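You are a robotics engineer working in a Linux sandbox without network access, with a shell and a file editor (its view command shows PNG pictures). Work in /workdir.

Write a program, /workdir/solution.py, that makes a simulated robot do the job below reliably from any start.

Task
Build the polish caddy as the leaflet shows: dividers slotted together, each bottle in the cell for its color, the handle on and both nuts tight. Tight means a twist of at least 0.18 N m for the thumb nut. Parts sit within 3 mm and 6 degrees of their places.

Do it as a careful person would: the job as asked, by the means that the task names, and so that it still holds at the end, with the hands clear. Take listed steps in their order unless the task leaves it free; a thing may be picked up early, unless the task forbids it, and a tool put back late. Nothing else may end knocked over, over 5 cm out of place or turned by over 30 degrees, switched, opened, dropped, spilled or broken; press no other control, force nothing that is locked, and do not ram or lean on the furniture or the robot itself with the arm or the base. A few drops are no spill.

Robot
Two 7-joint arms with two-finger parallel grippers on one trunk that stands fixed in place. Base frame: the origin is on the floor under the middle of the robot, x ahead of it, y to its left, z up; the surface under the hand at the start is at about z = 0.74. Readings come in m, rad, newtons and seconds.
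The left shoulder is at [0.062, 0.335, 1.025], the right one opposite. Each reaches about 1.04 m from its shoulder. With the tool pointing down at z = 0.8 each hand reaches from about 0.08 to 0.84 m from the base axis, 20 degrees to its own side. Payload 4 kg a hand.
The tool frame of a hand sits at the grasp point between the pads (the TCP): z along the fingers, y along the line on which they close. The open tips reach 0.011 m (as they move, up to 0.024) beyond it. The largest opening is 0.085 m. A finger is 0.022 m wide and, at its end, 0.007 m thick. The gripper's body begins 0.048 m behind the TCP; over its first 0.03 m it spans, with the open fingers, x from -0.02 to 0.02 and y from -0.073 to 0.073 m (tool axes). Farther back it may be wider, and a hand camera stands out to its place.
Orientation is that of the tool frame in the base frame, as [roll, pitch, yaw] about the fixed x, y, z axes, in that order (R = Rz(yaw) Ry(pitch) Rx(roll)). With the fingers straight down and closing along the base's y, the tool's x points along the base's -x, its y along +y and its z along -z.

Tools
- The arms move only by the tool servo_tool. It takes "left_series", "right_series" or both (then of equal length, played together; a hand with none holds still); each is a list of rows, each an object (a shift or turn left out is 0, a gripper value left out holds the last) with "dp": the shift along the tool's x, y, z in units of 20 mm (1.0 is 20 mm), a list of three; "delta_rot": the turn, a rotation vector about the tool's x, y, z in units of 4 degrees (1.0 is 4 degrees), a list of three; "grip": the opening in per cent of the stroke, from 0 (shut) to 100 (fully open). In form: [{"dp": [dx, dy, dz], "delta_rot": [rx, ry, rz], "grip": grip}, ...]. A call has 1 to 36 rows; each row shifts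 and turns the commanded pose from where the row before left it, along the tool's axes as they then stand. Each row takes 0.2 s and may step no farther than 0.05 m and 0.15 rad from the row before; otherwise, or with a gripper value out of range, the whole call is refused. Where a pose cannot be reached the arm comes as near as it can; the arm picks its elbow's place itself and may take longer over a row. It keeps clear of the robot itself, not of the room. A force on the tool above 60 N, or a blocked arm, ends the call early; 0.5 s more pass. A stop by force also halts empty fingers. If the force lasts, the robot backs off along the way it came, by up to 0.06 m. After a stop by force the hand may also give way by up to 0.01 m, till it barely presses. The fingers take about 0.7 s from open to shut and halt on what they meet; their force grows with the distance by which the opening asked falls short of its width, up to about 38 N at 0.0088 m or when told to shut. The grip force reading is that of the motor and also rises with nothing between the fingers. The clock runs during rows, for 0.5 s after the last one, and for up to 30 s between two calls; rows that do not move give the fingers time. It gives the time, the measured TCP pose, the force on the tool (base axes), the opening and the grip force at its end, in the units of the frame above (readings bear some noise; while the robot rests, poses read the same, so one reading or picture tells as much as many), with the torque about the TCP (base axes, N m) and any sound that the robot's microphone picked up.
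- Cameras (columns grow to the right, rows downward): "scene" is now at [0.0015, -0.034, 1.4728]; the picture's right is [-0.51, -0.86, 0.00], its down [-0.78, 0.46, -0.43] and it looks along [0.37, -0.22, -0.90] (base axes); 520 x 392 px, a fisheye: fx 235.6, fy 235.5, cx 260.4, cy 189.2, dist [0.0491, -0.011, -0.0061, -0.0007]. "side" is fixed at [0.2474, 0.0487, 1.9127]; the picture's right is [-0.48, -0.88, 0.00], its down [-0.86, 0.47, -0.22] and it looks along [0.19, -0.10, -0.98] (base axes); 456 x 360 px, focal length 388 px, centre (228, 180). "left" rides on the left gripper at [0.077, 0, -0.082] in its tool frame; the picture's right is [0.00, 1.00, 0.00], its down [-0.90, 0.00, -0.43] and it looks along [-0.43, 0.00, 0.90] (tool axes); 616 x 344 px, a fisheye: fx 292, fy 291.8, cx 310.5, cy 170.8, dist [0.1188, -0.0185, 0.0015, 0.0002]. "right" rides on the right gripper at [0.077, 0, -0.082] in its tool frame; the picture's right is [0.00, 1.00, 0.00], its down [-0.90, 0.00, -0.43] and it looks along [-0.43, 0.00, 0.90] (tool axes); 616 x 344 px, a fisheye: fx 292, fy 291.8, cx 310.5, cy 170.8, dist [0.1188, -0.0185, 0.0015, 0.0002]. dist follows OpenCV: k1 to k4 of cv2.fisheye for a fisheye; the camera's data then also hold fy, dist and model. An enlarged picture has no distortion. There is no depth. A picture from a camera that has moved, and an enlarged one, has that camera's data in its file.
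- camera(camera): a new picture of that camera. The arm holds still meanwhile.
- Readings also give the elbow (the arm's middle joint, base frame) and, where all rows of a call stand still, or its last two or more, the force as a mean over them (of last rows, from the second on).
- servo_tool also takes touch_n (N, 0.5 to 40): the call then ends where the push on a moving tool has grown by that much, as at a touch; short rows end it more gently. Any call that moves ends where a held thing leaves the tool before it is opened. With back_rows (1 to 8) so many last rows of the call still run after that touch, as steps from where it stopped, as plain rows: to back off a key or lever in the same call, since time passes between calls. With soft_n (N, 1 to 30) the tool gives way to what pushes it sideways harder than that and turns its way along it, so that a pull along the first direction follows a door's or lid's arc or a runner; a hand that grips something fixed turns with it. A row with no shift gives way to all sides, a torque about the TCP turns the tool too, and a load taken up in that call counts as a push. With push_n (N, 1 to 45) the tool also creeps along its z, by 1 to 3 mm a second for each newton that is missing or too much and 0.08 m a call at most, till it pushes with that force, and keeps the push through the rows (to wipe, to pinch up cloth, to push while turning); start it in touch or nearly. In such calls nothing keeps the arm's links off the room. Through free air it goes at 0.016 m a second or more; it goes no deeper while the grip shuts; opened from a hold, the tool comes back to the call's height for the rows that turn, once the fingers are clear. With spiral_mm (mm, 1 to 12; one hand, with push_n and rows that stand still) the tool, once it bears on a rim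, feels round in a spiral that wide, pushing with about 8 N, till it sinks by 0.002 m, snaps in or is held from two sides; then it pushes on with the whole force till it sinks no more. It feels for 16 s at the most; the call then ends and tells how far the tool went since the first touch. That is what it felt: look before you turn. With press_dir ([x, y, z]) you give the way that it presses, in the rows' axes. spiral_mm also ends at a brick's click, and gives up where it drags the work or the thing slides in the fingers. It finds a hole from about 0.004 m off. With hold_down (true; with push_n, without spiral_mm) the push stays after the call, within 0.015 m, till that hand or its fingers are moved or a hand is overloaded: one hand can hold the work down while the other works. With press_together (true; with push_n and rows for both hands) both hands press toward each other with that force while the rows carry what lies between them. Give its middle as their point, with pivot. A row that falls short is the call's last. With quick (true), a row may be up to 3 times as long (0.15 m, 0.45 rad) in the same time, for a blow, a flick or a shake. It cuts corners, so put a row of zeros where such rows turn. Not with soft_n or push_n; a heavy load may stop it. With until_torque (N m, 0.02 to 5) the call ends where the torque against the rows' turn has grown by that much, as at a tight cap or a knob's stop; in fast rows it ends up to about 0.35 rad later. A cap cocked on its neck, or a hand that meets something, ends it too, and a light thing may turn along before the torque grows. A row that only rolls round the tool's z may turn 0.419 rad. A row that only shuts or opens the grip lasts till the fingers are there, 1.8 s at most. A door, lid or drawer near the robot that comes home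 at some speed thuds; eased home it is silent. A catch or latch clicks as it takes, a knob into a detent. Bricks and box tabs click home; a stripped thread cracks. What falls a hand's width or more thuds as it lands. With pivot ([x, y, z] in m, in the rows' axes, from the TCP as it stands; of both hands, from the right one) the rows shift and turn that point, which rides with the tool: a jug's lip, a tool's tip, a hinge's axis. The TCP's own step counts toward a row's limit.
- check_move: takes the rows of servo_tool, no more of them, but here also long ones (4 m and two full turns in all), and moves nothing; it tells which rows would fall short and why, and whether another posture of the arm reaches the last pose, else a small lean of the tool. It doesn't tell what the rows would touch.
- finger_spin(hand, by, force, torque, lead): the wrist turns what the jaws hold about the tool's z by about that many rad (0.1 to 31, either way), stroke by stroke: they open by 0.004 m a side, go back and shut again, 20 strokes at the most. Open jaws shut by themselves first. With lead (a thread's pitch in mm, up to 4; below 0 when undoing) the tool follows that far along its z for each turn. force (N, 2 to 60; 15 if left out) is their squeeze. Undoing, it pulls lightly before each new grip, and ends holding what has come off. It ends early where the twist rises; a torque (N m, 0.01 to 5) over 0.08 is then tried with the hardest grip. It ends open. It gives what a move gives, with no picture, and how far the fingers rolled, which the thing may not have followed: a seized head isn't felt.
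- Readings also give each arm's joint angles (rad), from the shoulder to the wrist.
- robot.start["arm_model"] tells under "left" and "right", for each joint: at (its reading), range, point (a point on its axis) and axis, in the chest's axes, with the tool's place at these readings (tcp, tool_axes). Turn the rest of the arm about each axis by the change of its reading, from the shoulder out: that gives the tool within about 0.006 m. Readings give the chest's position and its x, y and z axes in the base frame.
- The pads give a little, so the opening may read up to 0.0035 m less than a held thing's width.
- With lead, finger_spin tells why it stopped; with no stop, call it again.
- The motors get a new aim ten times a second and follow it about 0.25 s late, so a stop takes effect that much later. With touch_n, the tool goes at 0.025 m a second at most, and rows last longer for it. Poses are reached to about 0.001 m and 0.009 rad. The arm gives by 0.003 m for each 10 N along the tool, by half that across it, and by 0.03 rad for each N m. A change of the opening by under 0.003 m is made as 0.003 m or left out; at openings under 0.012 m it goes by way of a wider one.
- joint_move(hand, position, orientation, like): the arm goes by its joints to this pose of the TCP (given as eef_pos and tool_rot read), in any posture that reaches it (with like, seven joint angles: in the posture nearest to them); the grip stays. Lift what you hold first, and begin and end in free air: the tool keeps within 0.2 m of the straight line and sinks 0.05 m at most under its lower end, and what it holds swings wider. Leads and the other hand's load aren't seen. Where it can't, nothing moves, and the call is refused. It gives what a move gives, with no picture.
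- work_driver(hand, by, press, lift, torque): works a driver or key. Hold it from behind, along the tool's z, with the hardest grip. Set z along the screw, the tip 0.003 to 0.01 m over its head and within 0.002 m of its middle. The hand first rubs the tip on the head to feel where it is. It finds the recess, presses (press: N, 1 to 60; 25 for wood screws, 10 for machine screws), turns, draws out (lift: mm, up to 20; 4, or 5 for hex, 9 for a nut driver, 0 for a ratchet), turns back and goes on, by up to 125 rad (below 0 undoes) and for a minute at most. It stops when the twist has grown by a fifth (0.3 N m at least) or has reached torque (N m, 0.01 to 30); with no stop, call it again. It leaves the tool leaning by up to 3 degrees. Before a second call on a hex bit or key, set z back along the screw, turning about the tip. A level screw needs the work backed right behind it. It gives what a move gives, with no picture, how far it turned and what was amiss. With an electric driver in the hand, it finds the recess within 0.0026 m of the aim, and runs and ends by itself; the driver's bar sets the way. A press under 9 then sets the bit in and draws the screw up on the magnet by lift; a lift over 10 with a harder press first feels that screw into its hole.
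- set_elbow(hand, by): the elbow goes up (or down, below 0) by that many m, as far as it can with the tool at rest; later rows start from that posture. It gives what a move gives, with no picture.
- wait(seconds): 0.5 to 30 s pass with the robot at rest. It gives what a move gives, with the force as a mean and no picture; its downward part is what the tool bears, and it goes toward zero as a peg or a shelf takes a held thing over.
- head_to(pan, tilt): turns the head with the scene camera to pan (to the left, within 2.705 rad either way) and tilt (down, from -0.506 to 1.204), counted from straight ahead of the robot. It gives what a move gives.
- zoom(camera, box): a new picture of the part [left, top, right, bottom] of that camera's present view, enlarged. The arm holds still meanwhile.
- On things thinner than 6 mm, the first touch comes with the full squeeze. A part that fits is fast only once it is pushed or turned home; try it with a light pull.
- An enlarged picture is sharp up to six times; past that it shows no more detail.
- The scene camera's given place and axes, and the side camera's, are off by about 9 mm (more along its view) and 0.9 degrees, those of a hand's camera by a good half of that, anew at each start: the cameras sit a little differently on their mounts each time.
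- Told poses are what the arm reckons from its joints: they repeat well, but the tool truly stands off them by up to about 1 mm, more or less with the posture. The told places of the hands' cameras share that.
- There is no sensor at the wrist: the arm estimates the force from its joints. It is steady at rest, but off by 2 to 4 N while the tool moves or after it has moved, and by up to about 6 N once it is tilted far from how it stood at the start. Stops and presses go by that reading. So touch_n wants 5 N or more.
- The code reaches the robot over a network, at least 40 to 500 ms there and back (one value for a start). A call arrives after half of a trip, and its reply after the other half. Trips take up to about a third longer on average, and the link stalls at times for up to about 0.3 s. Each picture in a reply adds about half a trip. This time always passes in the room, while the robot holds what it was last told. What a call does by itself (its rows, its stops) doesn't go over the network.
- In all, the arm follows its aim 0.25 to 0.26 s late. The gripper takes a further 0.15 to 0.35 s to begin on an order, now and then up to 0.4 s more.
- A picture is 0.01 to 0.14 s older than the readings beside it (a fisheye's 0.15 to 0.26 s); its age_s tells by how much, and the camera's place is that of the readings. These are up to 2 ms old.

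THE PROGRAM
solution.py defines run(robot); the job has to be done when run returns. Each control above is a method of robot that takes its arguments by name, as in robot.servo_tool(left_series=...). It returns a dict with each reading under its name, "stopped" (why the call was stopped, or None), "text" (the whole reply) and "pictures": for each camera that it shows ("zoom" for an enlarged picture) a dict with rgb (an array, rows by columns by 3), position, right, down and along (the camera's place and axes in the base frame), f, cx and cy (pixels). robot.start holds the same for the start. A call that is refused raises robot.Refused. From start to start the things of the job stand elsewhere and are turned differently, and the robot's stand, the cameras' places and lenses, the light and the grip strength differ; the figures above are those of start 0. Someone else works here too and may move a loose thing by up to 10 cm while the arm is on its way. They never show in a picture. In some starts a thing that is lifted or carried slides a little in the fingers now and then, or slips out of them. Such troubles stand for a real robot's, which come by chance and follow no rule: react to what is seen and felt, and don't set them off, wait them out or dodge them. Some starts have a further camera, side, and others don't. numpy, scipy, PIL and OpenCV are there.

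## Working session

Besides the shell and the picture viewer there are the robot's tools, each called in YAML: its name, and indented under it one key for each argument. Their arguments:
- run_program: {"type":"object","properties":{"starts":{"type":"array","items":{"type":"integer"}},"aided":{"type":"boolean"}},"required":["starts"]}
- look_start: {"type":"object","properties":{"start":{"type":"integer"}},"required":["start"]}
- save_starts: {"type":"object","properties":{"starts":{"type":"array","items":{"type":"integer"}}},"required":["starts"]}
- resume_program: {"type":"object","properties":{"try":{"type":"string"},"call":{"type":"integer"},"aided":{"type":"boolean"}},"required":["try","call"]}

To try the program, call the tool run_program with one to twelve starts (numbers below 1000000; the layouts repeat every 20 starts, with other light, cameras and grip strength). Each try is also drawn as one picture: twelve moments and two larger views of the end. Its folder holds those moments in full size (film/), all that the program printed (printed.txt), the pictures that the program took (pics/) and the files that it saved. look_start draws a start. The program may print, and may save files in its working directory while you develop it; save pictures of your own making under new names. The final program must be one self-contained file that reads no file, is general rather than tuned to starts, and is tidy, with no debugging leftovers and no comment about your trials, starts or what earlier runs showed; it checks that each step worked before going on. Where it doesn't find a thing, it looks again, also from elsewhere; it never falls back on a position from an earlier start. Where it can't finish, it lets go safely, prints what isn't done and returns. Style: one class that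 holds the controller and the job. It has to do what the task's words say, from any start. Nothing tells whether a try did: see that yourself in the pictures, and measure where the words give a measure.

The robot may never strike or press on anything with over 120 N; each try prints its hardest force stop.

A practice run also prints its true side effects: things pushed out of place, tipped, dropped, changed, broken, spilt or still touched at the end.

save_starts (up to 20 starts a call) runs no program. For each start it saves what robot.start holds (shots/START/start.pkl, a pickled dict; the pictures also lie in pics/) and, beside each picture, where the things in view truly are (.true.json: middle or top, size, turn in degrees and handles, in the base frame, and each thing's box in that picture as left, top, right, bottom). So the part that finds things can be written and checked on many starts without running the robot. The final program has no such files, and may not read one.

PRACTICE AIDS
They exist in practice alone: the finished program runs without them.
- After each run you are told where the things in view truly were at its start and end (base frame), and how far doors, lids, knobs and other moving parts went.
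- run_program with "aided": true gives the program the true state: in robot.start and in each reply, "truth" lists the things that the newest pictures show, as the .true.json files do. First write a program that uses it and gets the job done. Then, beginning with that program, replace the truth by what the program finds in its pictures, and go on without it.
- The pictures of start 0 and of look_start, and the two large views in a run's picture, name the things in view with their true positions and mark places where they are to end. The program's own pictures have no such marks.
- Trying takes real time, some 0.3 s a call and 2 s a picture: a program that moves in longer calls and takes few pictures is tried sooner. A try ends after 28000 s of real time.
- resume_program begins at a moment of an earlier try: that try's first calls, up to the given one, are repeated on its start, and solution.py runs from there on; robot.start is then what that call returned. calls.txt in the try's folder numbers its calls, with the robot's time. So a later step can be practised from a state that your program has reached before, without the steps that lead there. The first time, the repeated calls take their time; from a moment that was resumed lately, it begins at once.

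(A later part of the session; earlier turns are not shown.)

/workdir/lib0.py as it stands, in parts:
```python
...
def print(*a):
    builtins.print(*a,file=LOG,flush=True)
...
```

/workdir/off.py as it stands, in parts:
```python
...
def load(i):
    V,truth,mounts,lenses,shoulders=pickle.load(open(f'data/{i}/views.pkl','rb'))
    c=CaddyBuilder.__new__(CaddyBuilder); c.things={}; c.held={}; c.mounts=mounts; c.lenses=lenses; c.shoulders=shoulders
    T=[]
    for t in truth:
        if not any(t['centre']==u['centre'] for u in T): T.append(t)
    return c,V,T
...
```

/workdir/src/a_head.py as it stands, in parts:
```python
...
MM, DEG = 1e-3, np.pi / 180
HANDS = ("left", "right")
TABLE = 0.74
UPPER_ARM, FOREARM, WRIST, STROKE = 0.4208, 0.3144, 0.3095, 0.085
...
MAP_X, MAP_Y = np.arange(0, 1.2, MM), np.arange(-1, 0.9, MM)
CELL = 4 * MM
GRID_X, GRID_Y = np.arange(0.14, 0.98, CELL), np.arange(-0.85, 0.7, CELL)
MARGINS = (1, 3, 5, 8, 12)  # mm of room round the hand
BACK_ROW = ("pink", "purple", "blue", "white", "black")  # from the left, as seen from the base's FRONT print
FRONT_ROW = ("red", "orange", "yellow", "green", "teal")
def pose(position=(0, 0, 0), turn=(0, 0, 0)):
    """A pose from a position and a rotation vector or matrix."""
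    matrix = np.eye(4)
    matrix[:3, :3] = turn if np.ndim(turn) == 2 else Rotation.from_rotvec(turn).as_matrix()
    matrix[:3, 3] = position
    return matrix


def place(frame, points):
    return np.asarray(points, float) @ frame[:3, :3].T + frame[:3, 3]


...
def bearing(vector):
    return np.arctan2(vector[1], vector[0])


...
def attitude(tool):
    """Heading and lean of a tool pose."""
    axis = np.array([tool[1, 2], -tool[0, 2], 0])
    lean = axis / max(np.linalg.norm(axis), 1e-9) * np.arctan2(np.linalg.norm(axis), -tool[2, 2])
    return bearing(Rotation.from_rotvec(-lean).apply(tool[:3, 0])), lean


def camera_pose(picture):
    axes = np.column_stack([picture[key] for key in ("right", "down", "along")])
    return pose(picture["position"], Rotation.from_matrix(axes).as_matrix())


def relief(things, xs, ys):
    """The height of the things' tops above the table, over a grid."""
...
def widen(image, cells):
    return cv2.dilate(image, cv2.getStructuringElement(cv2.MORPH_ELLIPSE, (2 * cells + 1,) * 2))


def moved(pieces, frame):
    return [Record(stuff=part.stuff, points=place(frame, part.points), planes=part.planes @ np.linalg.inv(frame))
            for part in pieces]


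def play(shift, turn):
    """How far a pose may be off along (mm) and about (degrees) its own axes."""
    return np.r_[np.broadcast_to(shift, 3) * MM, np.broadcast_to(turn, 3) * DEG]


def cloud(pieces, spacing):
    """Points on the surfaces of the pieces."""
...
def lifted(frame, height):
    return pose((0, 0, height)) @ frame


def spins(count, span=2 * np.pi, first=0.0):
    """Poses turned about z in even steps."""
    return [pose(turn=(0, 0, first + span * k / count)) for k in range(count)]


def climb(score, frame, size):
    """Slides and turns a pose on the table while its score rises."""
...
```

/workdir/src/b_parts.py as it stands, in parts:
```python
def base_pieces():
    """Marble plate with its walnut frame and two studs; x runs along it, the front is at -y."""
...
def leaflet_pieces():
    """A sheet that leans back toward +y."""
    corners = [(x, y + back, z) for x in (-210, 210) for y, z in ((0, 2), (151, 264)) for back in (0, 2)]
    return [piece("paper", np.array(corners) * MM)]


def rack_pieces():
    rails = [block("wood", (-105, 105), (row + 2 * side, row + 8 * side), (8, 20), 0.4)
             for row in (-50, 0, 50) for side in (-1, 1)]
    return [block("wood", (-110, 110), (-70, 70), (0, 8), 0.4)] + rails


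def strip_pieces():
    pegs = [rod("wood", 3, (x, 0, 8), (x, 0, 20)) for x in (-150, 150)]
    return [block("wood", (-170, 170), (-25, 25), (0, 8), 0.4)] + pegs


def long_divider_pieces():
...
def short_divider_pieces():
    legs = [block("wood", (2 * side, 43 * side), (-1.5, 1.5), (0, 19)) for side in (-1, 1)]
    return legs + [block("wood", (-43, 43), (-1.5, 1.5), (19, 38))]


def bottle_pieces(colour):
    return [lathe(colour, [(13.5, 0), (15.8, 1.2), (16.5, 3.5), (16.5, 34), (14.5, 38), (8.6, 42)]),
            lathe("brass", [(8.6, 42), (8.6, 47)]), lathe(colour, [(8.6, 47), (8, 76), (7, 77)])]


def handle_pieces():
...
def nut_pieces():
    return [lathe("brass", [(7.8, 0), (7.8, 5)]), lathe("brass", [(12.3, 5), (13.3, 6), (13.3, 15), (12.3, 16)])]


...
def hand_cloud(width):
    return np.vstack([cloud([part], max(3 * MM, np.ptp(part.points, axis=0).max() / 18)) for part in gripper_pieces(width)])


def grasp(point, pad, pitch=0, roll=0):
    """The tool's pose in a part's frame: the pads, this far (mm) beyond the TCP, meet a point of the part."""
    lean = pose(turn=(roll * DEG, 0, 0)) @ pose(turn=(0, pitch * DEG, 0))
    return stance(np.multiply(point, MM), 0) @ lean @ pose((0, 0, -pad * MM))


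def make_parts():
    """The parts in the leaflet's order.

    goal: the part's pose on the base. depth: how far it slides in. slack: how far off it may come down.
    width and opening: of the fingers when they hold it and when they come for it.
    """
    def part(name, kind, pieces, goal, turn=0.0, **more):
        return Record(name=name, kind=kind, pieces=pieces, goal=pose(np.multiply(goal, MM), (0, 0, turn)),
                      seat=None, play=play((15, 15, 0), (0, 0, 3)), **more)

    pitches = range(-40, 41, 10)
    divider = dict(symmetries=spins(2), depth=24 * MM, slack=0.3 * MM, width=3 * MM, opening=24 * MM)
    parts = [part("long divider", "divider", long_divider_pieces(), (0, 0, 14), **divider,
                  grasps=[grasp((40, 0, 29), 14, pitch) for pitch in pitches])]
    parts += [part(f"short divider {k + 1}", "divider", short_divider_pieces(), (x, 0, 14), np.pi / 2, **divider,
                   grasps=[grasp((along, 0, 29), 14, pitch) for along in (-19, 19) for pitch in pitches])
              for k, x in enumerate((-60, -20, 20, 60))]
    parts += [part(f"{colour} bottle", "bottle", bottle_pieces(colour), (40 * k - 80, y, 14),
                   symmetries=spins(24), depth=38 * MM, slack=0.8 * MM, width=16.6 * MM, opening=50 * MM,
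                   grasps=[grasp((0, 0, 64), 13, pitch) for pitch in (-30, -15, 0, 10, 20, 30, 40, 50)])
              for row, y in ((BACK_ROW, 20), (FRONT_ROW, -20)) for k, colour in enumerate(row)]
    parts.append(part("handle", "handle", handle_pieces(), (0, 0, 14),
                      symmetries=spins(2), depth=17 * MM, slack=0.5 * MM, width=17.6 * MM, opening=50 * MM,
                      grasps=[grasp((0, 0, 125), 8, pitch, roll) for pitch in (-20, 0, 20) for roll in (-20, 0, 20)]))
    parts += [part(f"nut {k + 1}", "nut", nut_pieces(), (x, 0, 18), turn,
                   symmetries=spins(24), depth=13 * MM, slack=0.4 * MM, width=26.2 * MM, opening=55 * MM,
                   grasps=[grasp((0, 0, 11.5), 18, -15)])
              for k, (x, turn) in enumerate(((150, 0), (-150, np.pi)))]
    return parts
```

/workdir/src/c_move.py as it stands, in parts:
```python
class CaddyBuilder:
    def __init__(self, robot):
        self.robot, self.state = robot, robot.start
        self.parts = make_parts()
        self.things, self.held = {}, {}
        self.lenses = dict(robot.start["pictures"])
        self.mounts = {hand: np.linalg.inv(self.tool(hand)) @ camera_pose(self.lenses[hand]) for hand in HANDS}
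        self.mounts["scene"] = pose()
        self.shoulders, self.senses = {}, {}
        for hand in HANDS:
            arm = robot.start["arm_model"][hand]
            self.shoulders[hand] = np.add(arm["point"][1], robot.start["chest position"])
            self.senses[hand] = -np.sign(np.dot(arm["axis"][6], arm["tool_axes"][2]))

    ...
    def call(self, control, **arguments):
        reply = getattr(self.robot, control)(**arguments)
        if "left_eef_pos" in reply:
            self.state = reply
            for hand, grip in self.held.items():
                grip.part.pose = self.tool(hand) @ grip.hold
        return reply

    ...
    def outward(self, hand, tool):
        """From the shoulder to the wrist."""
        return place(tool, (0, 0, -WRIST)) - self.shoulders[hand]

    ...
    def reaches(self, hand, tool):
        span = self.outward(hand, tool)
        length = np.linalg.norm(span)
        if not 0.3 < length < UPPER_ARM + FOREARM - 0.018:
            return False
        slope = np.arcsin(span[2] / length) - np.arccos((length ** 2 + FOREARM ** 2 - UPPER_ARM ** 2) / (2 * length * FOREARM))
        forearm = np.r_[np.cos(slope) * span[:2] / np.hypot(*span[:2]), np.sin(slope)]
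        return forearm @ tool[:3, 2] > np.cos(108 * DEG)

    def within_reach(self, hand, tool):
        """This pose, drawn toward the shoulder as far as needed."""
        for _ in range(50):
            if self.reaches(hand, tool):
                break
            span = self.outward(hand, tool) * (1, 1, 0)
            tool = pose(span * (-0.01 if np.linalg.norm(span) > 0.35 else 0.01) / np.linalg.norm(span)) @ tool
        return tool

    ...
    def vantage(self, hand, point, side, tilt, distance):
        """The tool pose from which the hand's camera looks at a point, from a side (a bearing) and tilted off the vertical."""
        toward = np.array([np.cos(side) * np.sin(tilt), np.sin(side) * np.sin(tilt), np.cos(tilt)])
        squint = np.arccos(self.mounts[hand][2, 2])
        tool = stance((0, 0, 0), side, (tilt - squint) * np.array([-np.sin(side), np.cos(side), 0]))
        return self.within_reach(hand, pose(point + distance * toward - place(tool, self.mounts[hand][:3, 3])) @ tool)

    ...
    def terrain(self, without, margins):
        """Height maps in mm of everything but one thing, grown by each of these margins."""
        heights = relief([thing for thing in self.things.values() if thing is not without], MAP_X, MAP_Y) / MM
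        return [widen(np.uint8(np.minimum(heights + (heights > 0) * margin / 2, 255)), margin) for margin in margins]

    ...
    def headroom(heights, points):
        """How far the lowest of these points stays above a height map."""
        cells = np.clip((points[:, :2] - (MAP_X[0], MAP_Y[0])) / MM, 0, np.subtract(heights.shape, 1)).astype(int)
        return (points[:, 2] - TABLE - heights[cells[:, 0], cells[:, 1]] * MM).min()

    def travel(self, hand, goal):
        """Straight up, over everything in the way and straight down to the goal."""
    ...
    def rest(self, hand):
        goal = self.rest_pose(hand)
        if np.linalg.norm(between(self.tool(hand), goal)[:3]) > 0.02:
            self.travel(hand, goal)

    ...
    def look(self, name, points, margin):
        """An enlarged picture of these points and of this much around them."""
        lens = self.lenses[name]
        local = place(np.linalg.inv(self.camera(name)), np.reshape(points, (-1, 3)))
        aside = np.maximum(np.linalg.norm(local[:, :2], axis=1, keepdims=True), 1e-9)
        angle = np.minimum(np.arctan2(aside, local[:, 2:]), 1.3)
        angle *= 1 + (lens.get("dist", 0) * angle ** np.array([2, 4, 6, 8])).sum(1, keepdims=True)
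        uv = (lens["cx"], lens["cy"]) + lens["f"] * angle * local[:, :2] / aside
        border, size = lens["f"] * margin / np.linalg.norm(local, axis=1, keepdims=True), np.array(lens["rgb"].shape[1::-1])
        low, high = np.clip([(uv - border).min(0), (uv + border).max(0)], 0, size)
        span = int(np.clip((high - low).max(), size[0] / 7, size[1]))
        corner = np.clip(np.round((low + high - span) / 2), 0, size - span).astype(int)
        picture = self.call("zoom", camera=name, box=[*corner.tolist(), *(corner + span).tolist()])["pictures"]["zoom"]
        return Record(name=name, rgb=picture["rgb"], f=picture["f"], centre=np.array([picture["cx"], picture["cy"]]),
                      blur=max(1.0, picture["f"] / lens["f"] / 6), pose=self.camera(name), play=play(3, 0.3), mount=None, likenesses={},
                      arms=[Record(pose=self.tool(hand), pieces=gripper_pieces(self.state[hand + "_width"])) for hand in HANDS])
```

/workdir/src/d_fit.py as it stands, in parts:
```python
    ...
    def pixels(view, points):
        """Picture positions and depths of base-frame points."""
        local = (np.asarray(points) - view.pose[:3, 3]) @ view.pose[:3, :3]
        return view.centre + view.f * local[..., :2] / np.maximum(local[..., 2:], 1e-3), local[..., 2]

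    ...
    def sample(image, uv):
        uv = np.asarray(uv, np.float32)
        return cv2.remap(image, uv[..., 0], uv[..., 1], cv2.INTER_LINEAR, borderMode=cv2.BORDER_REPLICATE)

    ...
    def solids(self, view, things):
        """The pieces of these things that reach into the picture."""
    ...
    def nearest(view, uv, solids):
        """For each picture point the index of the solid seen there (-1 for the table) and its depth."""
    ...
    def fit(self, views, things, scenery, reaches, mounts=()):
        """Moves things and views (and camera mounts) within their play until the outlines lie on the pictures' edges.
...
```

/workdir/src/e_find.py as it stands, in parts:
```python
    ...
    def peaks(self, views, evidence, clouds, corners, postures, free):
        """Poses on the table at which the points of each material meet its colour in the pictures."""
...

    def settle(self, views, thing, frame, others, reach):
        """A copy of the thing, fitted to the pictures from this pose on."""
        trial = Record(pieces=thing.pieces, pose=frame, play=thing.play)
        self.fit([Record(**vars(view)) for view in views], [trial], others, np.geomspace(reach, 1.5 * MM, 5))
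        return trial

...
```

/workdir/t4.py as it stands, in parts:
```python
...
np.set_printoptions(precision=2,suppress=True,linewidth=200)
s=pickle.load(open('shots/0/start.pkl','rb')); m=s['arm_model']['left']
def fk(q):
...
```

```bash
cd /workdir; python3 - <<'E'
s=open('/workdir/src/b_parts.py').read()
a=s.index('def make_parts')
s=s[:a]+'''def make_thing(name, pieces, postures, **more):
    """Something that stands on the table in one of these postures, or on another thing, at an offset."""
    return Record(**{**dict(name=name, pieces=pieces, postures=postures, pose=None, on=None, offset=None), **more})


def make_parts(rack, strip):
    """The parts in the leaflet's order.

    goal: the part's pose on the base. depth: how far it slides in. slack: how far off it may come down.
    width and opening: of the fingers when they hold it and when they come for it.
    """
    def part(name, kind, pieces, goal, turn=0.0, postures=(pose(),), sweep=(pose(),), **more):
        return make_thing(name, pieces, postures, kind=kind, goal=pose(np.multiply(goal, MM), (0, 0, turn)), sweep=sweep, **more)

    pitches = range(-40, 41, 10)
    divider = dict(on=rack, symmetries=spins(2), depth=24 * MM, slack=0.3 * MM, width=3 * MM, opening=24 * MM)
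    parts = [part("long divider", "divider", long_divider_pieces(), (0, 0, 14), **divider, offset=pose((0, 0.05, 0.008)),
                  grasps=[grasp((40, 0, 29), 14, pitch) for pitch in pitches])]
    parts += [part(f"short divider {k + 1}", "divider", short_divider_pieces(), (40 * k - 60, 0, 14), np.pi / 2, **divider,
                   offset=pose((0.058 * (-1) ** k, -0.05 * (k // 2), 0.008)),
                   grasps=[grasp((along, 0, 29), 14, pitch) for along in (-19, 19) for pitch in pitches])
              for k in range(4)]
    parts += [part(f"{colour} bottle", "bottle", bottle_pieces(colour), (40 * k - 80, y, 14),
                   symmetries=spins(24), depth=38 * MM, slack=0.8 * MM, width=16.6 * MM, opening=50 * MM,
                   grasps=[grasp((0, 0, 64), 13, pitch) for pitch in (-30, -15, 0, 10, 20, 30, 40, 50)])
              for row, y in ((BACK_ROW, 20), (FRONT_ROW, -20)) for k, colour in enumerate(row)]
    parts.append(part("handle", "handle", handle_pieces(), (0, 0, 14), on=strip, offset=pose((0, 0, 0.008)),
                      symmetries=spins(2), depth=17 * MM, slack=0.5 * MM, width=17.6 * MM, opening=50 * MM,
                      grasps=[grasp((0, 0, 125), 8, pitch, roll) for pitch in (-20, 0, 20) for roll in (-20, 0, 20)]))
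    parts += [part(f"nut {k + 1}", "nut", nut_pieces(), (x, 0, 18), sweep=spins(3, 1.5 * TURN, -TURN / 2),
                   symmetries=spins(36), depth=13 * MM, slack=0.4 * MM, width=26.2 * MM, opening=55 * MM,
                   grasps=[grasp((0, 0, 11.5), 18, -15)])
              for k, x in enumerate((150, -150))]
    return parts
'''
open('/workdir/src/b_parts.py','w').write(s)

s=open('/workdir/src/a_head.py').read()
s=s.replace('MARGINS = (1,','TURN, PITCH = 90 * DEG, 1 * MM  # one stroke on a nut, and its thread\nMARGINS = (1,')
s+='''

def corners(pieces):
    points = np.vstack([part.points for part in pieces])
    return points[ConvexHull(points).vertices]


def flat(frame, height=TABLE):
    """This pose, set level at a height."""
    return pose((*frame[:2, 3], height), (0, 0, bearing(frame[:3, 0])))
'''
open('/workdir/src/a_head.py','w').write(s)

s=open('/workdir/src/c_move.py').read()
s=s.replace('''        self.parts = make_parts()
''','''        self.base = make_thing("base", base_pieces(), spins(30, np.pi))
        self.rack = make_thing("rack", rack_pieces(), spins(30, np.pi, -np.pi))
        self.strip = make_thing("handle's stand", strip_pieces(), spins(45, np.pi))
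        self.leaflet = make_thing("leaflet", leaflet_pieces(), spins(24, 120 * DEG, -150 * DEG))
        self.parts = make_parts(self.rack, self.strip)
''')
s=s.replace('''        self.things, self.held = {}, {}
''','''        self.things, self.held, self.settled = {}, {}, True
''')
s=s.replace('''        reply = getattr(self.robot, control)(**arguments)
''','''        reply = getattr(self.robot, control)(**arguments)
        self.settled = control in ("wait", "zoom", "camera")
''')
s=s.replace('''        lens = self.lenses[name]
''','''        if not self.settled:
            self.call("wait", seconds=0.5)
        lens = self.lenses[name]
''')
open('/workdir/src/c_move.py','w').write(s)

s=open('/workdir/src/e_find.py').read()
s=s.replace('corners','hull')
a=s.index('    def settle')
s=s[:a]+'''    def assembly(self, thing):
        """A thing as one body with the parts that sit on it."""
        riders = [moved(part.pieces, part.offset) for part in self.parts if part.on is thing]
        return Record(pieces=sum(riders, thing.pieces), pose=thing.pose, play=play((20, 20, 0), (0, 0, 8)))

    def others(self, *things):
        return [other for other in self.things.values() if not any(other is thing or other.on is thing for thing in things)]

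    def note(self, thing, frame):
        """Notes where a thing stands, and with it the parts that sit on it."""
        thing.pose, self.things[thing.name] = frame, thing
        for part in self.parts:
            if part.on is thing:
                self.note(part, frame @ part.offset)

    def settle(self, views, thing, frame, reach):
        """The thing's assembly, fitted to the pictures from this pose on; it slides and turns on the table only."""
        level = flat(frame)
        trial = self.assembly(thing)
        trial.pieces, trial.pose = moved(trial.pieces, np.linalg.inv(level) @ frame), level
        self.fit([Record(**vars(view)) for view in views], [trial], self.others(thing), np.geomspace(reach, 1.5 * MM, 5))
        trial.pose = trial.pose @ np.linalg.inv(level) @ frame
        return trial

    def locate(self, views, thing):
        """Searches the table for a thing and notes it where it fits best; tells whether it is there."""
        others, pieces = self.others(thing), self.assembly(thing).pieces
        clouds = {stuff: cloud([part for part in pieces if part.stuff == stuff], CELL) for stuff in {part.stuff for part in pieces}}
        clouds = {stuff: points[place(thing.postures[0], points)[:, 2] < 0.08] for stuff, points in clouds.items()}
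        clouds = {stuff: np.random.default_rng(0).permutation(points)[:200] for stuff, points in clouds.items()
                  if len(points) > 0.15 * sum(map(len, clouds.values()))}
        hull, evidence = corners(pieces), {stuff: [self.evidence(view, stuff, others) for view in views] for stuff in clouds}
        contrast = partial(self.contrast, views, evidence, clouds, hull)
        frames = self.peaks(views, evidence, clouds, hull, thing.postures, relief(others, GRID_X, GRID_Y) < MM)
        tried, merit, best = [], 0.1, None
        for frame in sorted(frames, key=contrast, reverse=True)[:8]:
            frame = climb(contrast, frame, np.abs(hull).max())
            if merit < 0.3 and all(np.abs(place(frame - other, hull)).max() > 0.008 for other in tried):
                tried.append(frame)
                trial = self.settle(views, thing, frame, 14 * MM)
                if (value := contrast(trial.pose) * trial.match * min(trial.seen / 40, 1)) > merit and trial.match > 0.45:
                    merit, best = value, trial
        if best:
            self.note(thing, best.pose)
        return best is not None

    def confirm(self, views, thing, reach):
        """Tells whether a thing still stands about where it was, and notes its place anew."""
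        trial = self.settle(views, thing, thing.pose, reach)
        if trial.seen > 20 and trial.match > 0.45:
            self.note(thing, trial.pose)
        return trial.seen > 20 and trial.match > 0.45
'''
open('/workdir/src/e_find.py','w').write(s)
E
cat > src/f_survey.py <<'E'

    # ---- Getting to know the table ----

    def visit(self, hand, point, side, tilt, distance):
        """Takes a hand to a vantage, kept above everything."""
        tool = self.vantage(hand, point, side, tilt, distance)
        room = self.headroom(np.maximum(self.terrain(None, [25])[0], 80), place(tool, hand_cloud(STROKE)))
        self.travel(hand, self.within_reach(hand, lifted(tool, max(0.01 - room, 0))))

    def portrait(self, name, thing, margin=0.02):
        return self.look(name, place(thing.pose, corners(self.assembly(thing).pieces)), margin)

    def overview(self):
        """Pictures of the whole table, with both hands out of the way."""
        for hand in HANDS:
            self.rest(hand)
        return ([self.look("scene", (0.54, y, TABLE), 0.36) for y in (0.28, -0.1, -0.48)]
                + [self.look(hand, (0.56, y, TABLE), 0.45) for hand, y in zip(HANDS, (0.05, -0.15))])

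    def search(self, views, thing):
        """Finds a thing in these pictures, or else in further ones from over the table."""
        if self.locate(views, thing):
            return
        self.things = {other.name: other for other in self.others(thing)}
        for hand, x, y in (("right", 0.42, -0.5), ("right", 0.68, -0.3), ("right", 0.42, -0.15),
                           ("left", 0.42, 0.2), ("left", 0.68, 0.05)):
            point = np.array([x, y, TABLE])
            self.visit(hand, point, bearing(point - self.shoulders[hand]) + 100 * DEG * np.sign(y), 20 * DEG, 0.42)
            view = self.look(hand, point, 0.3)
            self.rest(hand)
            if self.locate([view], thing):
                return
        raise RuntimeError(f"the {thing.name} is not to be found")

    def calibrate(self):
        """Finds how the cameras sit on their mounts, from pictures of the base; gives those pictures."""
        views, mounts = [], {name: Record(pose=pose(), play=play(6, 0.6)) for name in HANDS}
        middle = place(self.base.pose, (0, 0, 0.02))
        for hand in HANDS:
            for side, tilt, distance in ((-80, 25, 0.27), (0, 40, 0.34), (80, 25, 0.36)):
                self.visit(hand, middle, bearing(middle - self.shoulders[hand]) + side * DEG, tilt * DEG, distance)
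                views.append(self.portrait(hand, self.base, 0.03))
            self.rest(hand)
            views.append(self.portrait(hand, self.base, 0.03))
        scene = self.portrait("scene", self.base, 0.04)
        if not self.confirm([scene], self.base, 10 * MM):
            return None
        in_scene, base = self.base.pose, self.assembly(self.base)
        if not self.locate(views[1::4] + views[2::4], self.base):
            return None
        base.pose = min((self.base.pose @ turn for turn in spins(2)), key=lambda frame: -frame[:3, 0] @ in_scene[:3, 0])
        for view in views:
            view.mount, view.play = mounts[view.name], play(0.5, 0.09)
        self.fit(views, [base], [], np.array([16, 10, 6, 3, 1.5, 0.8]) * MM, mounts.values())
        if min(self.settle([view], self.base, base.pose, 1.5 * MM).match for view in views) < 0.4:
            return None
        self.note(self.base, base.pose)
        scene.pose, scene.play, base.play = base.pose @ np.linalg.inv(in_scene) @ scene.pose, play(9, 0.9), play(0, 0)
        self.fit([scene], [base], [], np.array([8, 4, 2, 1]) * MM)
        self.mounts["scene"] = np.linalg.inv(camera_pose(self.lenses["scene"])) @ scene.pose
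        for hand in HANDS:
            self.mounts[hand] = self.mounts[hand] @ mounts[hand].pose
        return views + [scene]

    def lettering(self, view, frame):
        """How much fine print a picture shows on the base's front, if the base stands so; None without a clear sight."""
        face = place(frame, np.stack(np.broadcast_arrays(np.arange(-24, 24, 0.5), -47.5, np.arange(3.5, 11, 0.5)[:, None]), 2) * MM)
        uv, depth = self.pixels(view, face)
        sight = view.pose[:3, 3] - face.mean((0, 1))
        if -frame[:3, 1] @ sight / (sight @ sight) * view.f * MM < 0.5 or (uv < 0).any() or (uv > view.rgb.shape[1::-1]).any():
            return None
        if (self.nearest(view, uv.reshape(-1, 2), self.solids(view, self.others(self.base) + view.arms))[1] < depth.ravel()).mean() > 0.02:
            return None
        level = np.log(self.sample(view.rgb, uv).mean(2) + 12)
        return (level - gaussian_filter1d(level, 5, axis=1))[:, 16:-16].std(0).mean()

    def face_front(self, views):
        """Turns the base's frame so that its FRONT print is at -y."""
        frames = [self.base.pose @ turn for turn in spins(2)]
        for hand, side in ((None, 0), ("left", 130), ("right", -130), ("left", 45), ("right", -45)):
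            if hand:
                self.visit(hand, self.base.pose[:3, 3], side * DEG, 45 * DEG, 0.3)
                views = [self.portrait(hand, self.base)]
                self.rest(hand)
            marks = [[mark for view in views if (mark := self.lettering(view, frame)) is not None] for frame in frames]
            votes = [np.median(seen) - 0.06 if seen else 0 for seen in marks]
            if abs(votes[0] - votes[1]) > 0.025:
                self.note(self.base, frames[np.argmax(votes)])
                self.base.postures = spins(30, np.pi, bearing(self.base.pose[:3, 0]) - np.pi / 2)
                return
        raise RuntimeError("the front of the base cannot be made out")

    def survey(self):
        for hand in HANDS:
            self.rest(hand)
        self.call("head_to", pan=-0.15, tilt=1.0)
        self.call("wait", seconds=0.5)
        self.lenses["scene"] = self.call("camera", camera="scene")["pictures"]["scene"]
        for _ in range(3):
            views = self.overview()[:3]
            for thing in (self.base, self.strip, self.leaflet):
                self.search(views, thing)
            if portraits := self.calibrate():
                break
        else:
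            raise RuntimeError("the cameras do not agree on where the base is")
        views = self.overview()
        loose = sorted((part for part in self.parts if not part.on), key=lambda part: part.name == "white bottle")
        for thing in [self.leaflet, self.strip, self.rack] + loose:
            self.search(views, thing)
        self.face_front(portraits)
        racks = [self.portrait(name, self.rack) for name in ("scene", "left")]
        same, turned = (self.settle(racks, self.rack, self.rack.pose @ turn, 4 * MM) for turn in spins(2))
        self.note(self.rack, (turned if turned.match > same.match + 0.08 else same).pose)
        self.rack.postures = spins(30, np.pi, bearing(self.rack.pose[:3, 0]) - np.pi / 2)
        first, second = self.parts[-2:]
        if (first.pose - second.pose)[:3, 3] @ self.base.pose[:3, 0] < 0:
            first.pose, second.pose = second.pose, first.pose

    def refresh(self, wanted):
        """Looks whether anything has been moved; the wanted thing has to be found."""
        views = self.overview()
        standing = [thing for thing in self.things.values() if not thing.on and thing is not self.leaflet]
        for thing in [thing for thing in standing if not self.confirm(views, thing, 5 * MM)]:
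            if thing is wanted or thing is self.base:
                self.search(views, thing)
            else:
                self.locate(views, thing)
E
cat > src/g_plan.py <<'E'

    # ---- Choosing hands and grasps ----

    def effort(self, hand, tool, maps, width):
        """How awkward a tool pose is; infinite where the hand cannot get."""
        lean, twist = np.linalg.norm(attitude(tool)[1]), abs(self.twist(hand, tool))
        if lean > 56 * DEG or twist > 165 * DEG or not (self.reaches(hand, tool) and self.reaches(hand, lifted(tool, 0.1))):
            return np.inf
        points = place(tool, hand_cloud(round(width, 3)))
        room = max((margin for margin, heights in zip(MARGINS, maps) if self.headroom(heights, points) > 0), default=0)
        stretch = np.linalg.norm(self.outward(hand, tool)) / (UPPER_ARM + FOREARM)
        return (lean / 0.4) ** 2 + (twist / 2.2) ** 4 + 3 * stretch ** 20 + 16 / room if room else np.inf

    def options(self, part, frame, maps, width, sweep=(pose(),)):
        """For each hand and grasp, the least effort to be at a part in this pose, and the symmetry that gives it."""
        found = {}
        for hand in HANDS:
            for k, hold in enumerate(part.grasps):
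                efforts = [max(self.effort(hand, frame @ turn @ swept @ hold, maps, width) for swept in sweep)
                           for turn in part.symmetries]
                found[hand, k] = min(efforts), part.symmetries[np.argmin(efforts)]
        return found

    @staticmethod
    def pair(part, takes, puts):
        """The hand and grasp that suit both ends of a carry best."""
        key = min(takes, key=lambda key: takes[key][0] + puts[key][0])
        return Record(hand=key[0], grasp=part.grasps[key[1]], effort=takes[key][0] + puts[key][0],
                      take=takes[key][1], put=puts[key][1], stop=None)

    def free_spots(self, part, maps):
        """Upright poses for a part on the bare table, nearest to it first."""
        room = int(np.abs(corners(part.pieces)[:, :2]).max() / MM) + 45
        taken = widen(maps[0][::5, ::5], room // 5)
        spots = [(x, y, TABLE) for x in np.arange(0.34, 0.7, 0.04) for y in np.arange(-0.5, 0.35, 0.04)
                 if not taken[int((x - MAP_X[0]) / MM / 5), int((y - MAP_Y[0]) / MM / 5)]]
        return [pose(spot) for spot in sorted(spots, key=lambda spot: np.linalg.norm(spot - part.pose[:3, 3]))]

    def plan(self, part):
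        """How to carry a part to its place; or to a stop on the table, where no one grasp will do."""
        maps = self.terrain(part, MARGINS)
        takes = self.options(part, part.pose, maps, part.opening)
        puts = self.options(part, self.base.pose @ part.goal, maps, part.width + 8 * MM, part.sweep)
        best = self.pair(part, takes, puts)
        if best.effort > 30 and part.kind in ("bottle", "nut"):
            spots = self.free_spots(part, maps)
            for spot in spots[::len(spots) // 20 + 1]:
                stops = self.options(part, spot, maps, part.opening)
                plan = self.pair(part, takes, stops)
                plan.stop, plan.effort = spot, plan.effort + self.pair(part, stops, puts).effort + 10
                best = min(best, plan, key=lambda plan: plan.effort)
        if best.effort == np.inf:
            raise RuntimeError(f"no hand can take the {part.name} to its place")
        return best
E
cat > u9.py <<'E'
from off import *
class Fake:
    pass
for i in map(int,sys.argv[1:]):
    c,_,T=load(i); F=pickle.load(open(f'v/found_{i}.pkl','rb'))
    c.base = make_thing("base", base_pieces(), 0); c.rack=make_thing("rack", rack_pieces(),0); c.strip=make_thing("strip", strip_pieces(),0); c.leaflet=make_thing("leaflet", leaflet_pieces(),0)
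    c.parts=make_parts(c.rack,c.strip)
    yaw=[t for t in T if t['name']=='caddy base'][0]['yaw']*DEG
    c.note(c.base,F['base']@pose(turn=(0,0,np.pi*(np.cos(bearing(F['base'][:3,0])-yaw)<0))))
    for t in (c.rack,c.strip,c.leaflet): c.note(t,F[t.name])
    for p in c.parts:
        if p.kind=='bottle': c.note(p,F[p.name.split()[0]])
    n=sorted([F['nut0'],F['nut1']],key=lambda f:-f[:3,3]@c.base.pose[:3,0])
    c.note(c.parts[-2],n[0]); c.note(c.parts[-1],n[1])
    line=f'{i}:'; t0=time.time()
    for p in c.parts:
        for k in range(2):
            try: pl=c.plan(p)
            except RuntimeError as e: line+=f' {p.name[:3]}!!!!'; break
            lean=np.linalg.norm(attitude(pl.grasp)[1])/DEG
            line+=f' {p.name[:3]} {pl.hand[0].upper()}{lean:.0f}/{pl.effort:.0f}'+('>' if pl.stop is not None else '')
            if pl.stop is None: break
            c.note(p,pl.stop)
        p.on,p.offset=c.base,p.goal; c.note(c.base,c.base.pose)
    print(line,f'{time.time()-t0:.0f}s',flush=True)
E
export OMP_NUM_THREADS=1 OPENBLAS_NUM_THREADS=1; (python3 u9.py 0 2 7 9 11 1 3 4 5 6 > /tmp/a.txt 2>&1 & python3 u9.py 12 13 14 15 19 8 10 16 17 > /tmp/b.txt 2>&1; wait); cat /tmp/a.txt /tmp/b.txt
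```

```text
0: lon L0/3 sho L0/5 sho L0/5 sho L0/5 sho L0/5 pin R0/3 pur R0/3 blu R0/3 whi R0/3 bla R10/3 red R0/3 ora R0/3 yel R0/4 gre R0/4 tea R0/4 han R0/3 nut R15/5 nut!!!! 8s
2: lon L0/3 sho R0/5 sho L0/5 sho R0/5 sho R0/5 pin R15/4 pur R0/3 blu R15/4 whi R0/3 bla R0/3 red R0/3 ora R0/3 yel R0/3 gre R0/3 tea R0/3 han R0/3 nut!!!! nut R15/6 8s
7: lon L0/3 sho L0/5 sho L0/5 sho L0/5 sho L0/5 pin R0/3 pur R0/3 blu R0/3 whi R0/3 bla R0/3 red R0/3 ora R0/4 yel R0/4 gre R10/6 tea R0/4 han L0/3 nut L15/6 nut L15/5 8s
9: lon R10/3 sho R0/5 sho R0/5 sho R0/5 sho R0/5 pin L10/3 pur R0/3 blu R0/3 whi R0/3 bla R0/3 red R0/3 ora R0/3 yel R10/4 gre R0/3 tea R0/3 han R0/3 nut R15/5 nut R15/6 7s
11: lon L0/3 sho L0/5 sho L0/5 sho L0/5 sho L0/5 pin L0/3 pur R10/3 blu R0/3 whi R0/3 bla R0/3 red L0/3 ora R20/6 yel R0/3 gre R0/4 tea R0/3 han L20/4 nut R15/8 nut L15/7 8s
1: lon L0/3 sho L0/5 sho L0/5 sho L0/5 sho L0/5 pin R0/3 pur R0/3 blu R0/3 whi R0/3 bla R0/3 red R0/3 ora L0/3 yel R0/3 gre R0/4 tea R10/4 han L0/3 nut R15/6 nut L15/7 8s
3: lon L10/3 sho L0/5 sho L0/5 sho R0/5 sho R0/5 pin R0/3 pur R0/3 blu R10/4 whi R0/3 bla R10/3 red R0/3 ora R0/3 yel R0/3 gre R0/4 tea R0/3 han R0/3 nut R15/5 nut R15/6 7s
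4: lon L0/3 sho L0/5 sho L0/5 sho L0/5 sho L0/5 pin R0/3 pur R0/3 blu R0/3 whi R0/3 bla L0/3 red R0/3 ora R0/4 yel R0/4 gre L0/4 tea R0/4 han R20/4 nut L15/7 nut R15/7 8s
5: lon L0/3 sho L0/5 sho L0/5 sho L0/5 sho L0/5 pin R0/3 pur R0/3 blu R0/3 whi R0/3 bla R0/3 red R0/3 ora R10/4 yel R0/3 gre L0/3 tea R15/5 han L0/3 nut L15/5 nut L15/6 8s
6: lon L10/4 sho L10/8 sho L0/6 sho L0/5 sho L0/5 pin R10/3 pur R30/8 blu R0/3 whi R0/3 bla R0/3 red R0/3 ora R10/5 yel R0/4 gre R0/4 tea L0/4 han R20/5 nut L15/6 nut R15/7 7s
12: lon L0/3 sho L0/5 sho L0/5 sho R0/5 sho R0/5 pin R0/3 pur R0/3 blu R0/3 whi R0/3 bla R15/4 red R0/3 ora L10/4 yel R10/4 gre R0/3 tea R0/3 han R0/3 nut!!!! nut R15/5 8s
13: lon L0/3 sho L0/5 sho L0/5 sho L0/5 sho L0/5 pin R0/3 pur R10/3 blu R0/3 whi R0/3 bla R10/4 red R0/3 ora R0/5 yel R0/5 gre L0/3 tea R0/4 han R20/4 nut L15/6 nut R15/6 8s
14: lon L0/3 sho L0/5 sho L0/5 sho R0/5 sho L10/7 pin L0/3 pur L0/3 blu L0/3 whi R0/3 bla R0/3 red R0/3 ora R0/4 yel R0/5 gre R0/4 tea R15/5 han R0/3 nut L15/7 nut L15/5 8s
15: lon L0/3 sho R0/5 sho L0/5 sho R0/5 sho R0/5 pin R15/4 pur R0/3 blu R0/3 whi R0/3 bla R0/3 red R15/4 ora R0/3 yel R0/3 gre L0/4 tea R0/3 han R0/3 nut R15/5 nut R15/5 8s
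19: lon L10/4 sho R0/5 sho L0/5 sho R0/5 sho R0/5 pin R0/3 pur R0/4 blu R0/3 whi R0/3 bla R0/3 red R0/3 ora R0/3 yel R0/3 gre R0/3 tea R0/3 han R0/3 nut R15/6 nut R15/5 7s
8: lon L0/3 sho L0/5 sho L0/5 sho L0/5 sho L0/5 pin L0/3 pur R10/3 blu R0/3 whi R0/3 bla R10/3 red R0/3 ora L0/3 yel R0/3 gre R0/3 tea R0/3 han R20/5 nut R15/6 nut L15/6 8s
10: lon L10/3 sho L0/5 sho L0/5 sho R0/5 sho R0/6 pin R0/3 pur R10/3 blu R0/3 whi R0/3 bla R0/3 red R0/3 ora R0/3 yel R0/3 gre R0/3 tea R0/3 han R0/3 nut R15/6 nut R15/5 7s
16: lon L0/3 sho L0/5 sho L0/5 sho L0/5 sho L0/5 pin R0/3 pur R10/4 blu R0/3 whi R0/3 bla R0/3 red R0/3 ora R0/3 yel R0/3 gre R0/4 tea R0/4 han R20/4 nut R15/5 nut R15/6 7s
17: lon L0/3 sho L0/5 sho L0/5 sho L0/5 sho L0/5 pin R0/3 pur R10/4 blu R0/3 whi R0/3 bla R0/3 red R0/3 ora R10/4 yel R0/3 gre R0/3 tea R0/3 han R0/3 nut!!!! nut L15/8 9s
```

```bash
cd /workdir; cat > u10.py <<'E'
exec(open('u9.py').read().split("    line=f'{i}:'")[0]+'''
    for p in c.parts[:-2]: p.on,p.offset=c.base,p.goal
    c.note(c.base,c.base.pose)
    for p in c.parts[-2:]:
        maps=c.terrain(p,MARGINS); G=c.base.pose@p.goal
        print(i,p.name,G[:2,3],p.pose[:2,3], [round(v[0],1) for v in c.options(p,p.pose,maps,p.opening).values()])
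        out=bearing(G[:2,3]-c.base.pose[:2,3])
        for h in HANDS:
            s=''
            for a in range(-90,91,15):
                tool=pose(G[:3,3],(0,0,out+a*DEG))@p.grasps[0]
                pts=place(tool,hand_cloud(round(p.width+.008,3)))
                room=max((m for m,H in zip(MARGINS,maps) if c.headroom(H,pts)>0),default=0)
                s+=f' {a}:{c.twist(h,tool)/DEG:.0f},{np.linalg.norm(c.outward(h,tool))*1e3:.0f},{room}'+('' if c.reaches(h,lifted(tool,.1)) else '!')
            print('  ',h[0],s)
''')
E
python3 u10.py 0 2 12 17
```

```text
0 nut 1 [0.37 0.07] [0.42 0.18] [np.float64(1.8), np.float64(2.1)]
   l  -90:34,474,0 -75:47,460,0 -60:60,442,1 -45:74,422,8 -30:89,401,8 -15:104,379,8 0:120,359,8 15:138,342,8 30:156,330,8 45:175,324,8 60:-166,326,3 75:-148,334,0 90:-130,348,0
   r  -90:-47,562,0 -75:-33,576,0 -60:-20,586,1 -45:-7,591,8 -30:5,592,8 -15:18,587,8 0:31,578,8 15:45,564,8 30:58,547,8 45:72,527,8 60:87,506,3 75:102,484,0 90:118,463,0
0 nut 2 [ 0.36 -0.23] [ 0.52 -0.07] [np.float64(2.0), np.float64(1.8)]
   l  -90:-111,607,0 -75:-96,629,0 -60:-81,651,3 -45:-67,672,8 -30:-52,691,8 -15:-39,707,8! 0:-25,718,8! 15:-12,725,8! 30:1,728,8! 45:15,724,8! 60:28,716,3! 75:41,704,0! 90:55,687,0
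   r  -90:154,247,0! -75:174,241,0! -60:-166,242,3! -45:-146,251,8! -30:-127,266,8 -15:-110,285,8 0:-94,306,8 15:-79,328,8 30:-65,348,8 45:-52,367,8 60:-40,383,3 75:-27,395,0 90:-15,403,0
2 nut 1 [ 0.34 -0.28] [0.56 0.15] [np.float64(1.8), np.float64(2.8)]
   l  -90:-115,638,0 -75:-99,659,0 -60:-84,681,3 -45:-70,702,8! -30:-55,722,8! -15:-42,738,8! 0:-28,751,8! 15:-15,759,8! 30:-1,762,8! 45:12,760,8! 60:26,753,3! 75:39,741,0! 90:53,725,0!
   r  -90:155,216,0! -75:176,210,0! -60:-163,212,3! -45:-143,222,8! -30:-124,238,8! -15:-107,257,8! 0:-91,278,8 15:-76,300,8 30:-63,320,8 45:-50,338,8 60:-38,353,3 75:-26,365,0 90:-14,372,0
2 nut 2 [0.38 0.02] [0.27 0.22] [np.float64(1.8), np.float64(2.0)]
   l  -90:32,520,0 -75:45,506,0 -60:59,489,1 -45:73,469,5 -30:87,447,8 -15:102,425,8 0:119,405,8 15:135,387,8 30:153,375,8 45:172,368,8 60:-170,368,1 75:-152,375,0 90:-134,389,0
   r  -90:-48,531,0 -75:-34,545,0 -60:-21,556,1 -45:-9,561,5 -30:4,562,8 -15:17,558,8 0:30,549,8 15:43,536,8 30:56,520,8 45:70,500,8 60:85,478,1 75:100,457,0 90:116,436,0
12 nut 1 [ 0.38 -0.31] [ 0.29 -0.06] [np.float64(1.8), np.float64(1.8)]
   l  -90:-118,679,0 -75:-103,700,0 -60:-88,721,3! -45:-73,743,8! -30:-59,763,8! -15:-45,781,8! 0:-31,794,8! 15:-17,803,8! 30:-4,807,8! 45:10,806,8! 60:23,800,1! 75:37,789,0! 90:51,774,0!
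   r  -90:163,242,0! -75:-176,239,0! -60:-156,245,3! -45:-137,256,8! -30:-119,273,8 -15:-102,294,8 0:-87,315,8 15:-72,337,8 30:-59,357,8 45:-46,374,8 60:-34,388,1 75:-22,398,0 90:-10,404,0
12 nut 2 [ 0.42 -0.01] [0.56 0.08] [np.float64(1.9), np.float64(2.2)]
   l  -90:31,576,0 -75:44,562,0 -60:58,545,3 -45:72,525,8 -30:86,504,8 -15:102,482,8 0:117,461,8 15:134,443,8 30:151,430,8 45:169,423,8 60:-173,422,1 75:-155,428,0 90:-137,440,0
   r  -90:-43,542,0 -75:-30,555,0 -60:-17,564,3 -45:-4,568,8 -30:9,567,8 -15:21,561,8 0:34,551,8 15:48,537,8 30:61,519,8 45:75,498,8 60:90,477,1 75:105,455,0 90:121,435,0
17 nut 1 [ 0.39 -0.25] [0.41 0.19] [np.float64(1.8), np.float64(2.1)]
   l  -90:-118,634,0 -75:-102,655,0 -60:-87,677,3 -45:-73,699,8 -30:-58,719,8! -15:-44,736,8! 0:-31,749,8! 15:-17,758,8! 30:-4,763,8! 45:9,761,8! 60:23,755,3! 75:36,744,0! 90:50,729,0!
   r  -90:155,270,0 -75:175,264,0 -60:-165,266,3 -45:-146,275,8 -30:-127,290,8 -15:-110,309,8 0:-95,330,8 15:-80,352,8 30:-66,373,8 45:-52,391,8 60:-40,407,3 75:-27,419,0 90:-15,427,0
17 nut 2 [0.42 0.04] [0.68 0.19] [np.float64(2.2), inf]
   l  -90:29,536,0 -75:42,523,0 -60:55,507,1 -45:69,488,5 -30:83,466,8 -15:98,444,8 0:114,423,8 15:131,405,8 30:148,391,8 45:167,382,8 60:-175,381,3 75:-157,386,0 90:-139,398,0
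   r  -90:-45,582,0 -75:-32,596,0 -60:-19,605,1 -45:-6,610,5 -30:7,609,8 -15:20,604,8 0:33,594,8 15:46,580,8 30:60,563,8 45:74,542,8 60:89,521,3 75:104,499,0 90:120,478,0
```

```bash
cd /workdir; python3 - <<'E'
import pickle
s=pickle.load(open('shots/0/start.pkl','rb')); print(s['arm_model']['right']['range'])
s=open('/workdir/src/b_parts.py').read()
s=s.replace('sweep=spins(3, 1.5 * TURN, -TURN / 2)','sweep=spins(3, 75 * DEG, -25 * DEG)')
open('/workdir/src/b_parts.py','w').write(s)
s=open('/workdir/src/a_head.py').read()
s=s.replace('TURN, PITCH = 90 * DEG, 1 * MM  # one stroke on a nut, and its thread\n','THREAD = 1 * MM  # per turn\n')
open('/workdir/src/a_head.py','w').write(s)
s=open('/workdir/src/c_move.py').read()
s=s.replace('if not 0.3 < length','if not 0.26 < length').replace("(-0.01 if np.linalg.norm(span) > 0.35 else 0.01)","(-0.01 if np.linalg.norm(span) > 0.3 else 0.01)")
open('/workdir/src/c_move.py','w').write(s)
E
export OMP_NUM_THREADS=1 OPENBLAS_NUM_THREADS=1; (python3 u9.py 0 2  > /tmp/a.txt 2>&1 & python3 u9.py 12 17 > /tmp/b.txt 2>&1; wait); cat /tmp/a.txt /tmp/b.txt | cut -c150-; grep -n "stopped\|touch" runs/01[12]*/log.txt | cut -c1-260 | head -12
```

```text
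[[-3.05433, 3.05433], [-2.19911, 2.19911], [-3.05433, 3.05433], [0.03491, 2.53073], [-3.05433, 3.05433], [-2.04204, 2.04204], [-3.05433, 3.05433]]
ut R15/5 nut R15/5 8s
ut R15/6 nut R15/4 8s
 nut R15/4 nut R15/5 9s
 nut R15/5 nut L15/6 8s
runs/011_start0/log.txt:8:right go [ 0.3452 -0.0405  0.826 ] err [-0.1 -0.5  3.5] [-0.1   0.06 -0.02] F [0.8, -0.7, -0.1] q [ 0.93  0.53  0.2   1.96 -0.16  0.67  0.16] stopped in row 11 (right hand): the force on the tool changed by as much as was asked; the c
runs/011_start0/log.txt:17:right go [ 0.365  -0.0806  0.884 ] err [0.2 0.1 2.7] [-0.   -0.21 -0.04] F [1.4, 1.2, -1.7] q [ 0.73  0.4   0.06  1.93 -0.03  0.81  0.91] stopped in row 5 (right hand): the force on the tool changed by as much as was asked; the comma
runs/011_start0/log.txt:28:left go [0.3659 0.0694 0.794 ] err [0.3 0.5 3.9] [-0.17 -0.2  -0.27] F [0.5, 0.2, 1.0] q [ 0.88  0.6   0.26  2.   -0.27  0.57 -2.  ] stopped in row 6 (left hand): the force on the tool changed by as much as was asked; the commanded p
runs/011_start0/log.txt:33:stopped: the twist at the wrist rose to the torque asked for [-0.41629216  0.00279866 -1.2       ] -10.315415475960428 0.04 119.9
runs/011_start0/log.txt:37:stopped: the twist at the wrist rose to the torque asked for [-0.11629216 -0.39720134 -1.        ] -10.889220032709805 0.0392 133.2
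```

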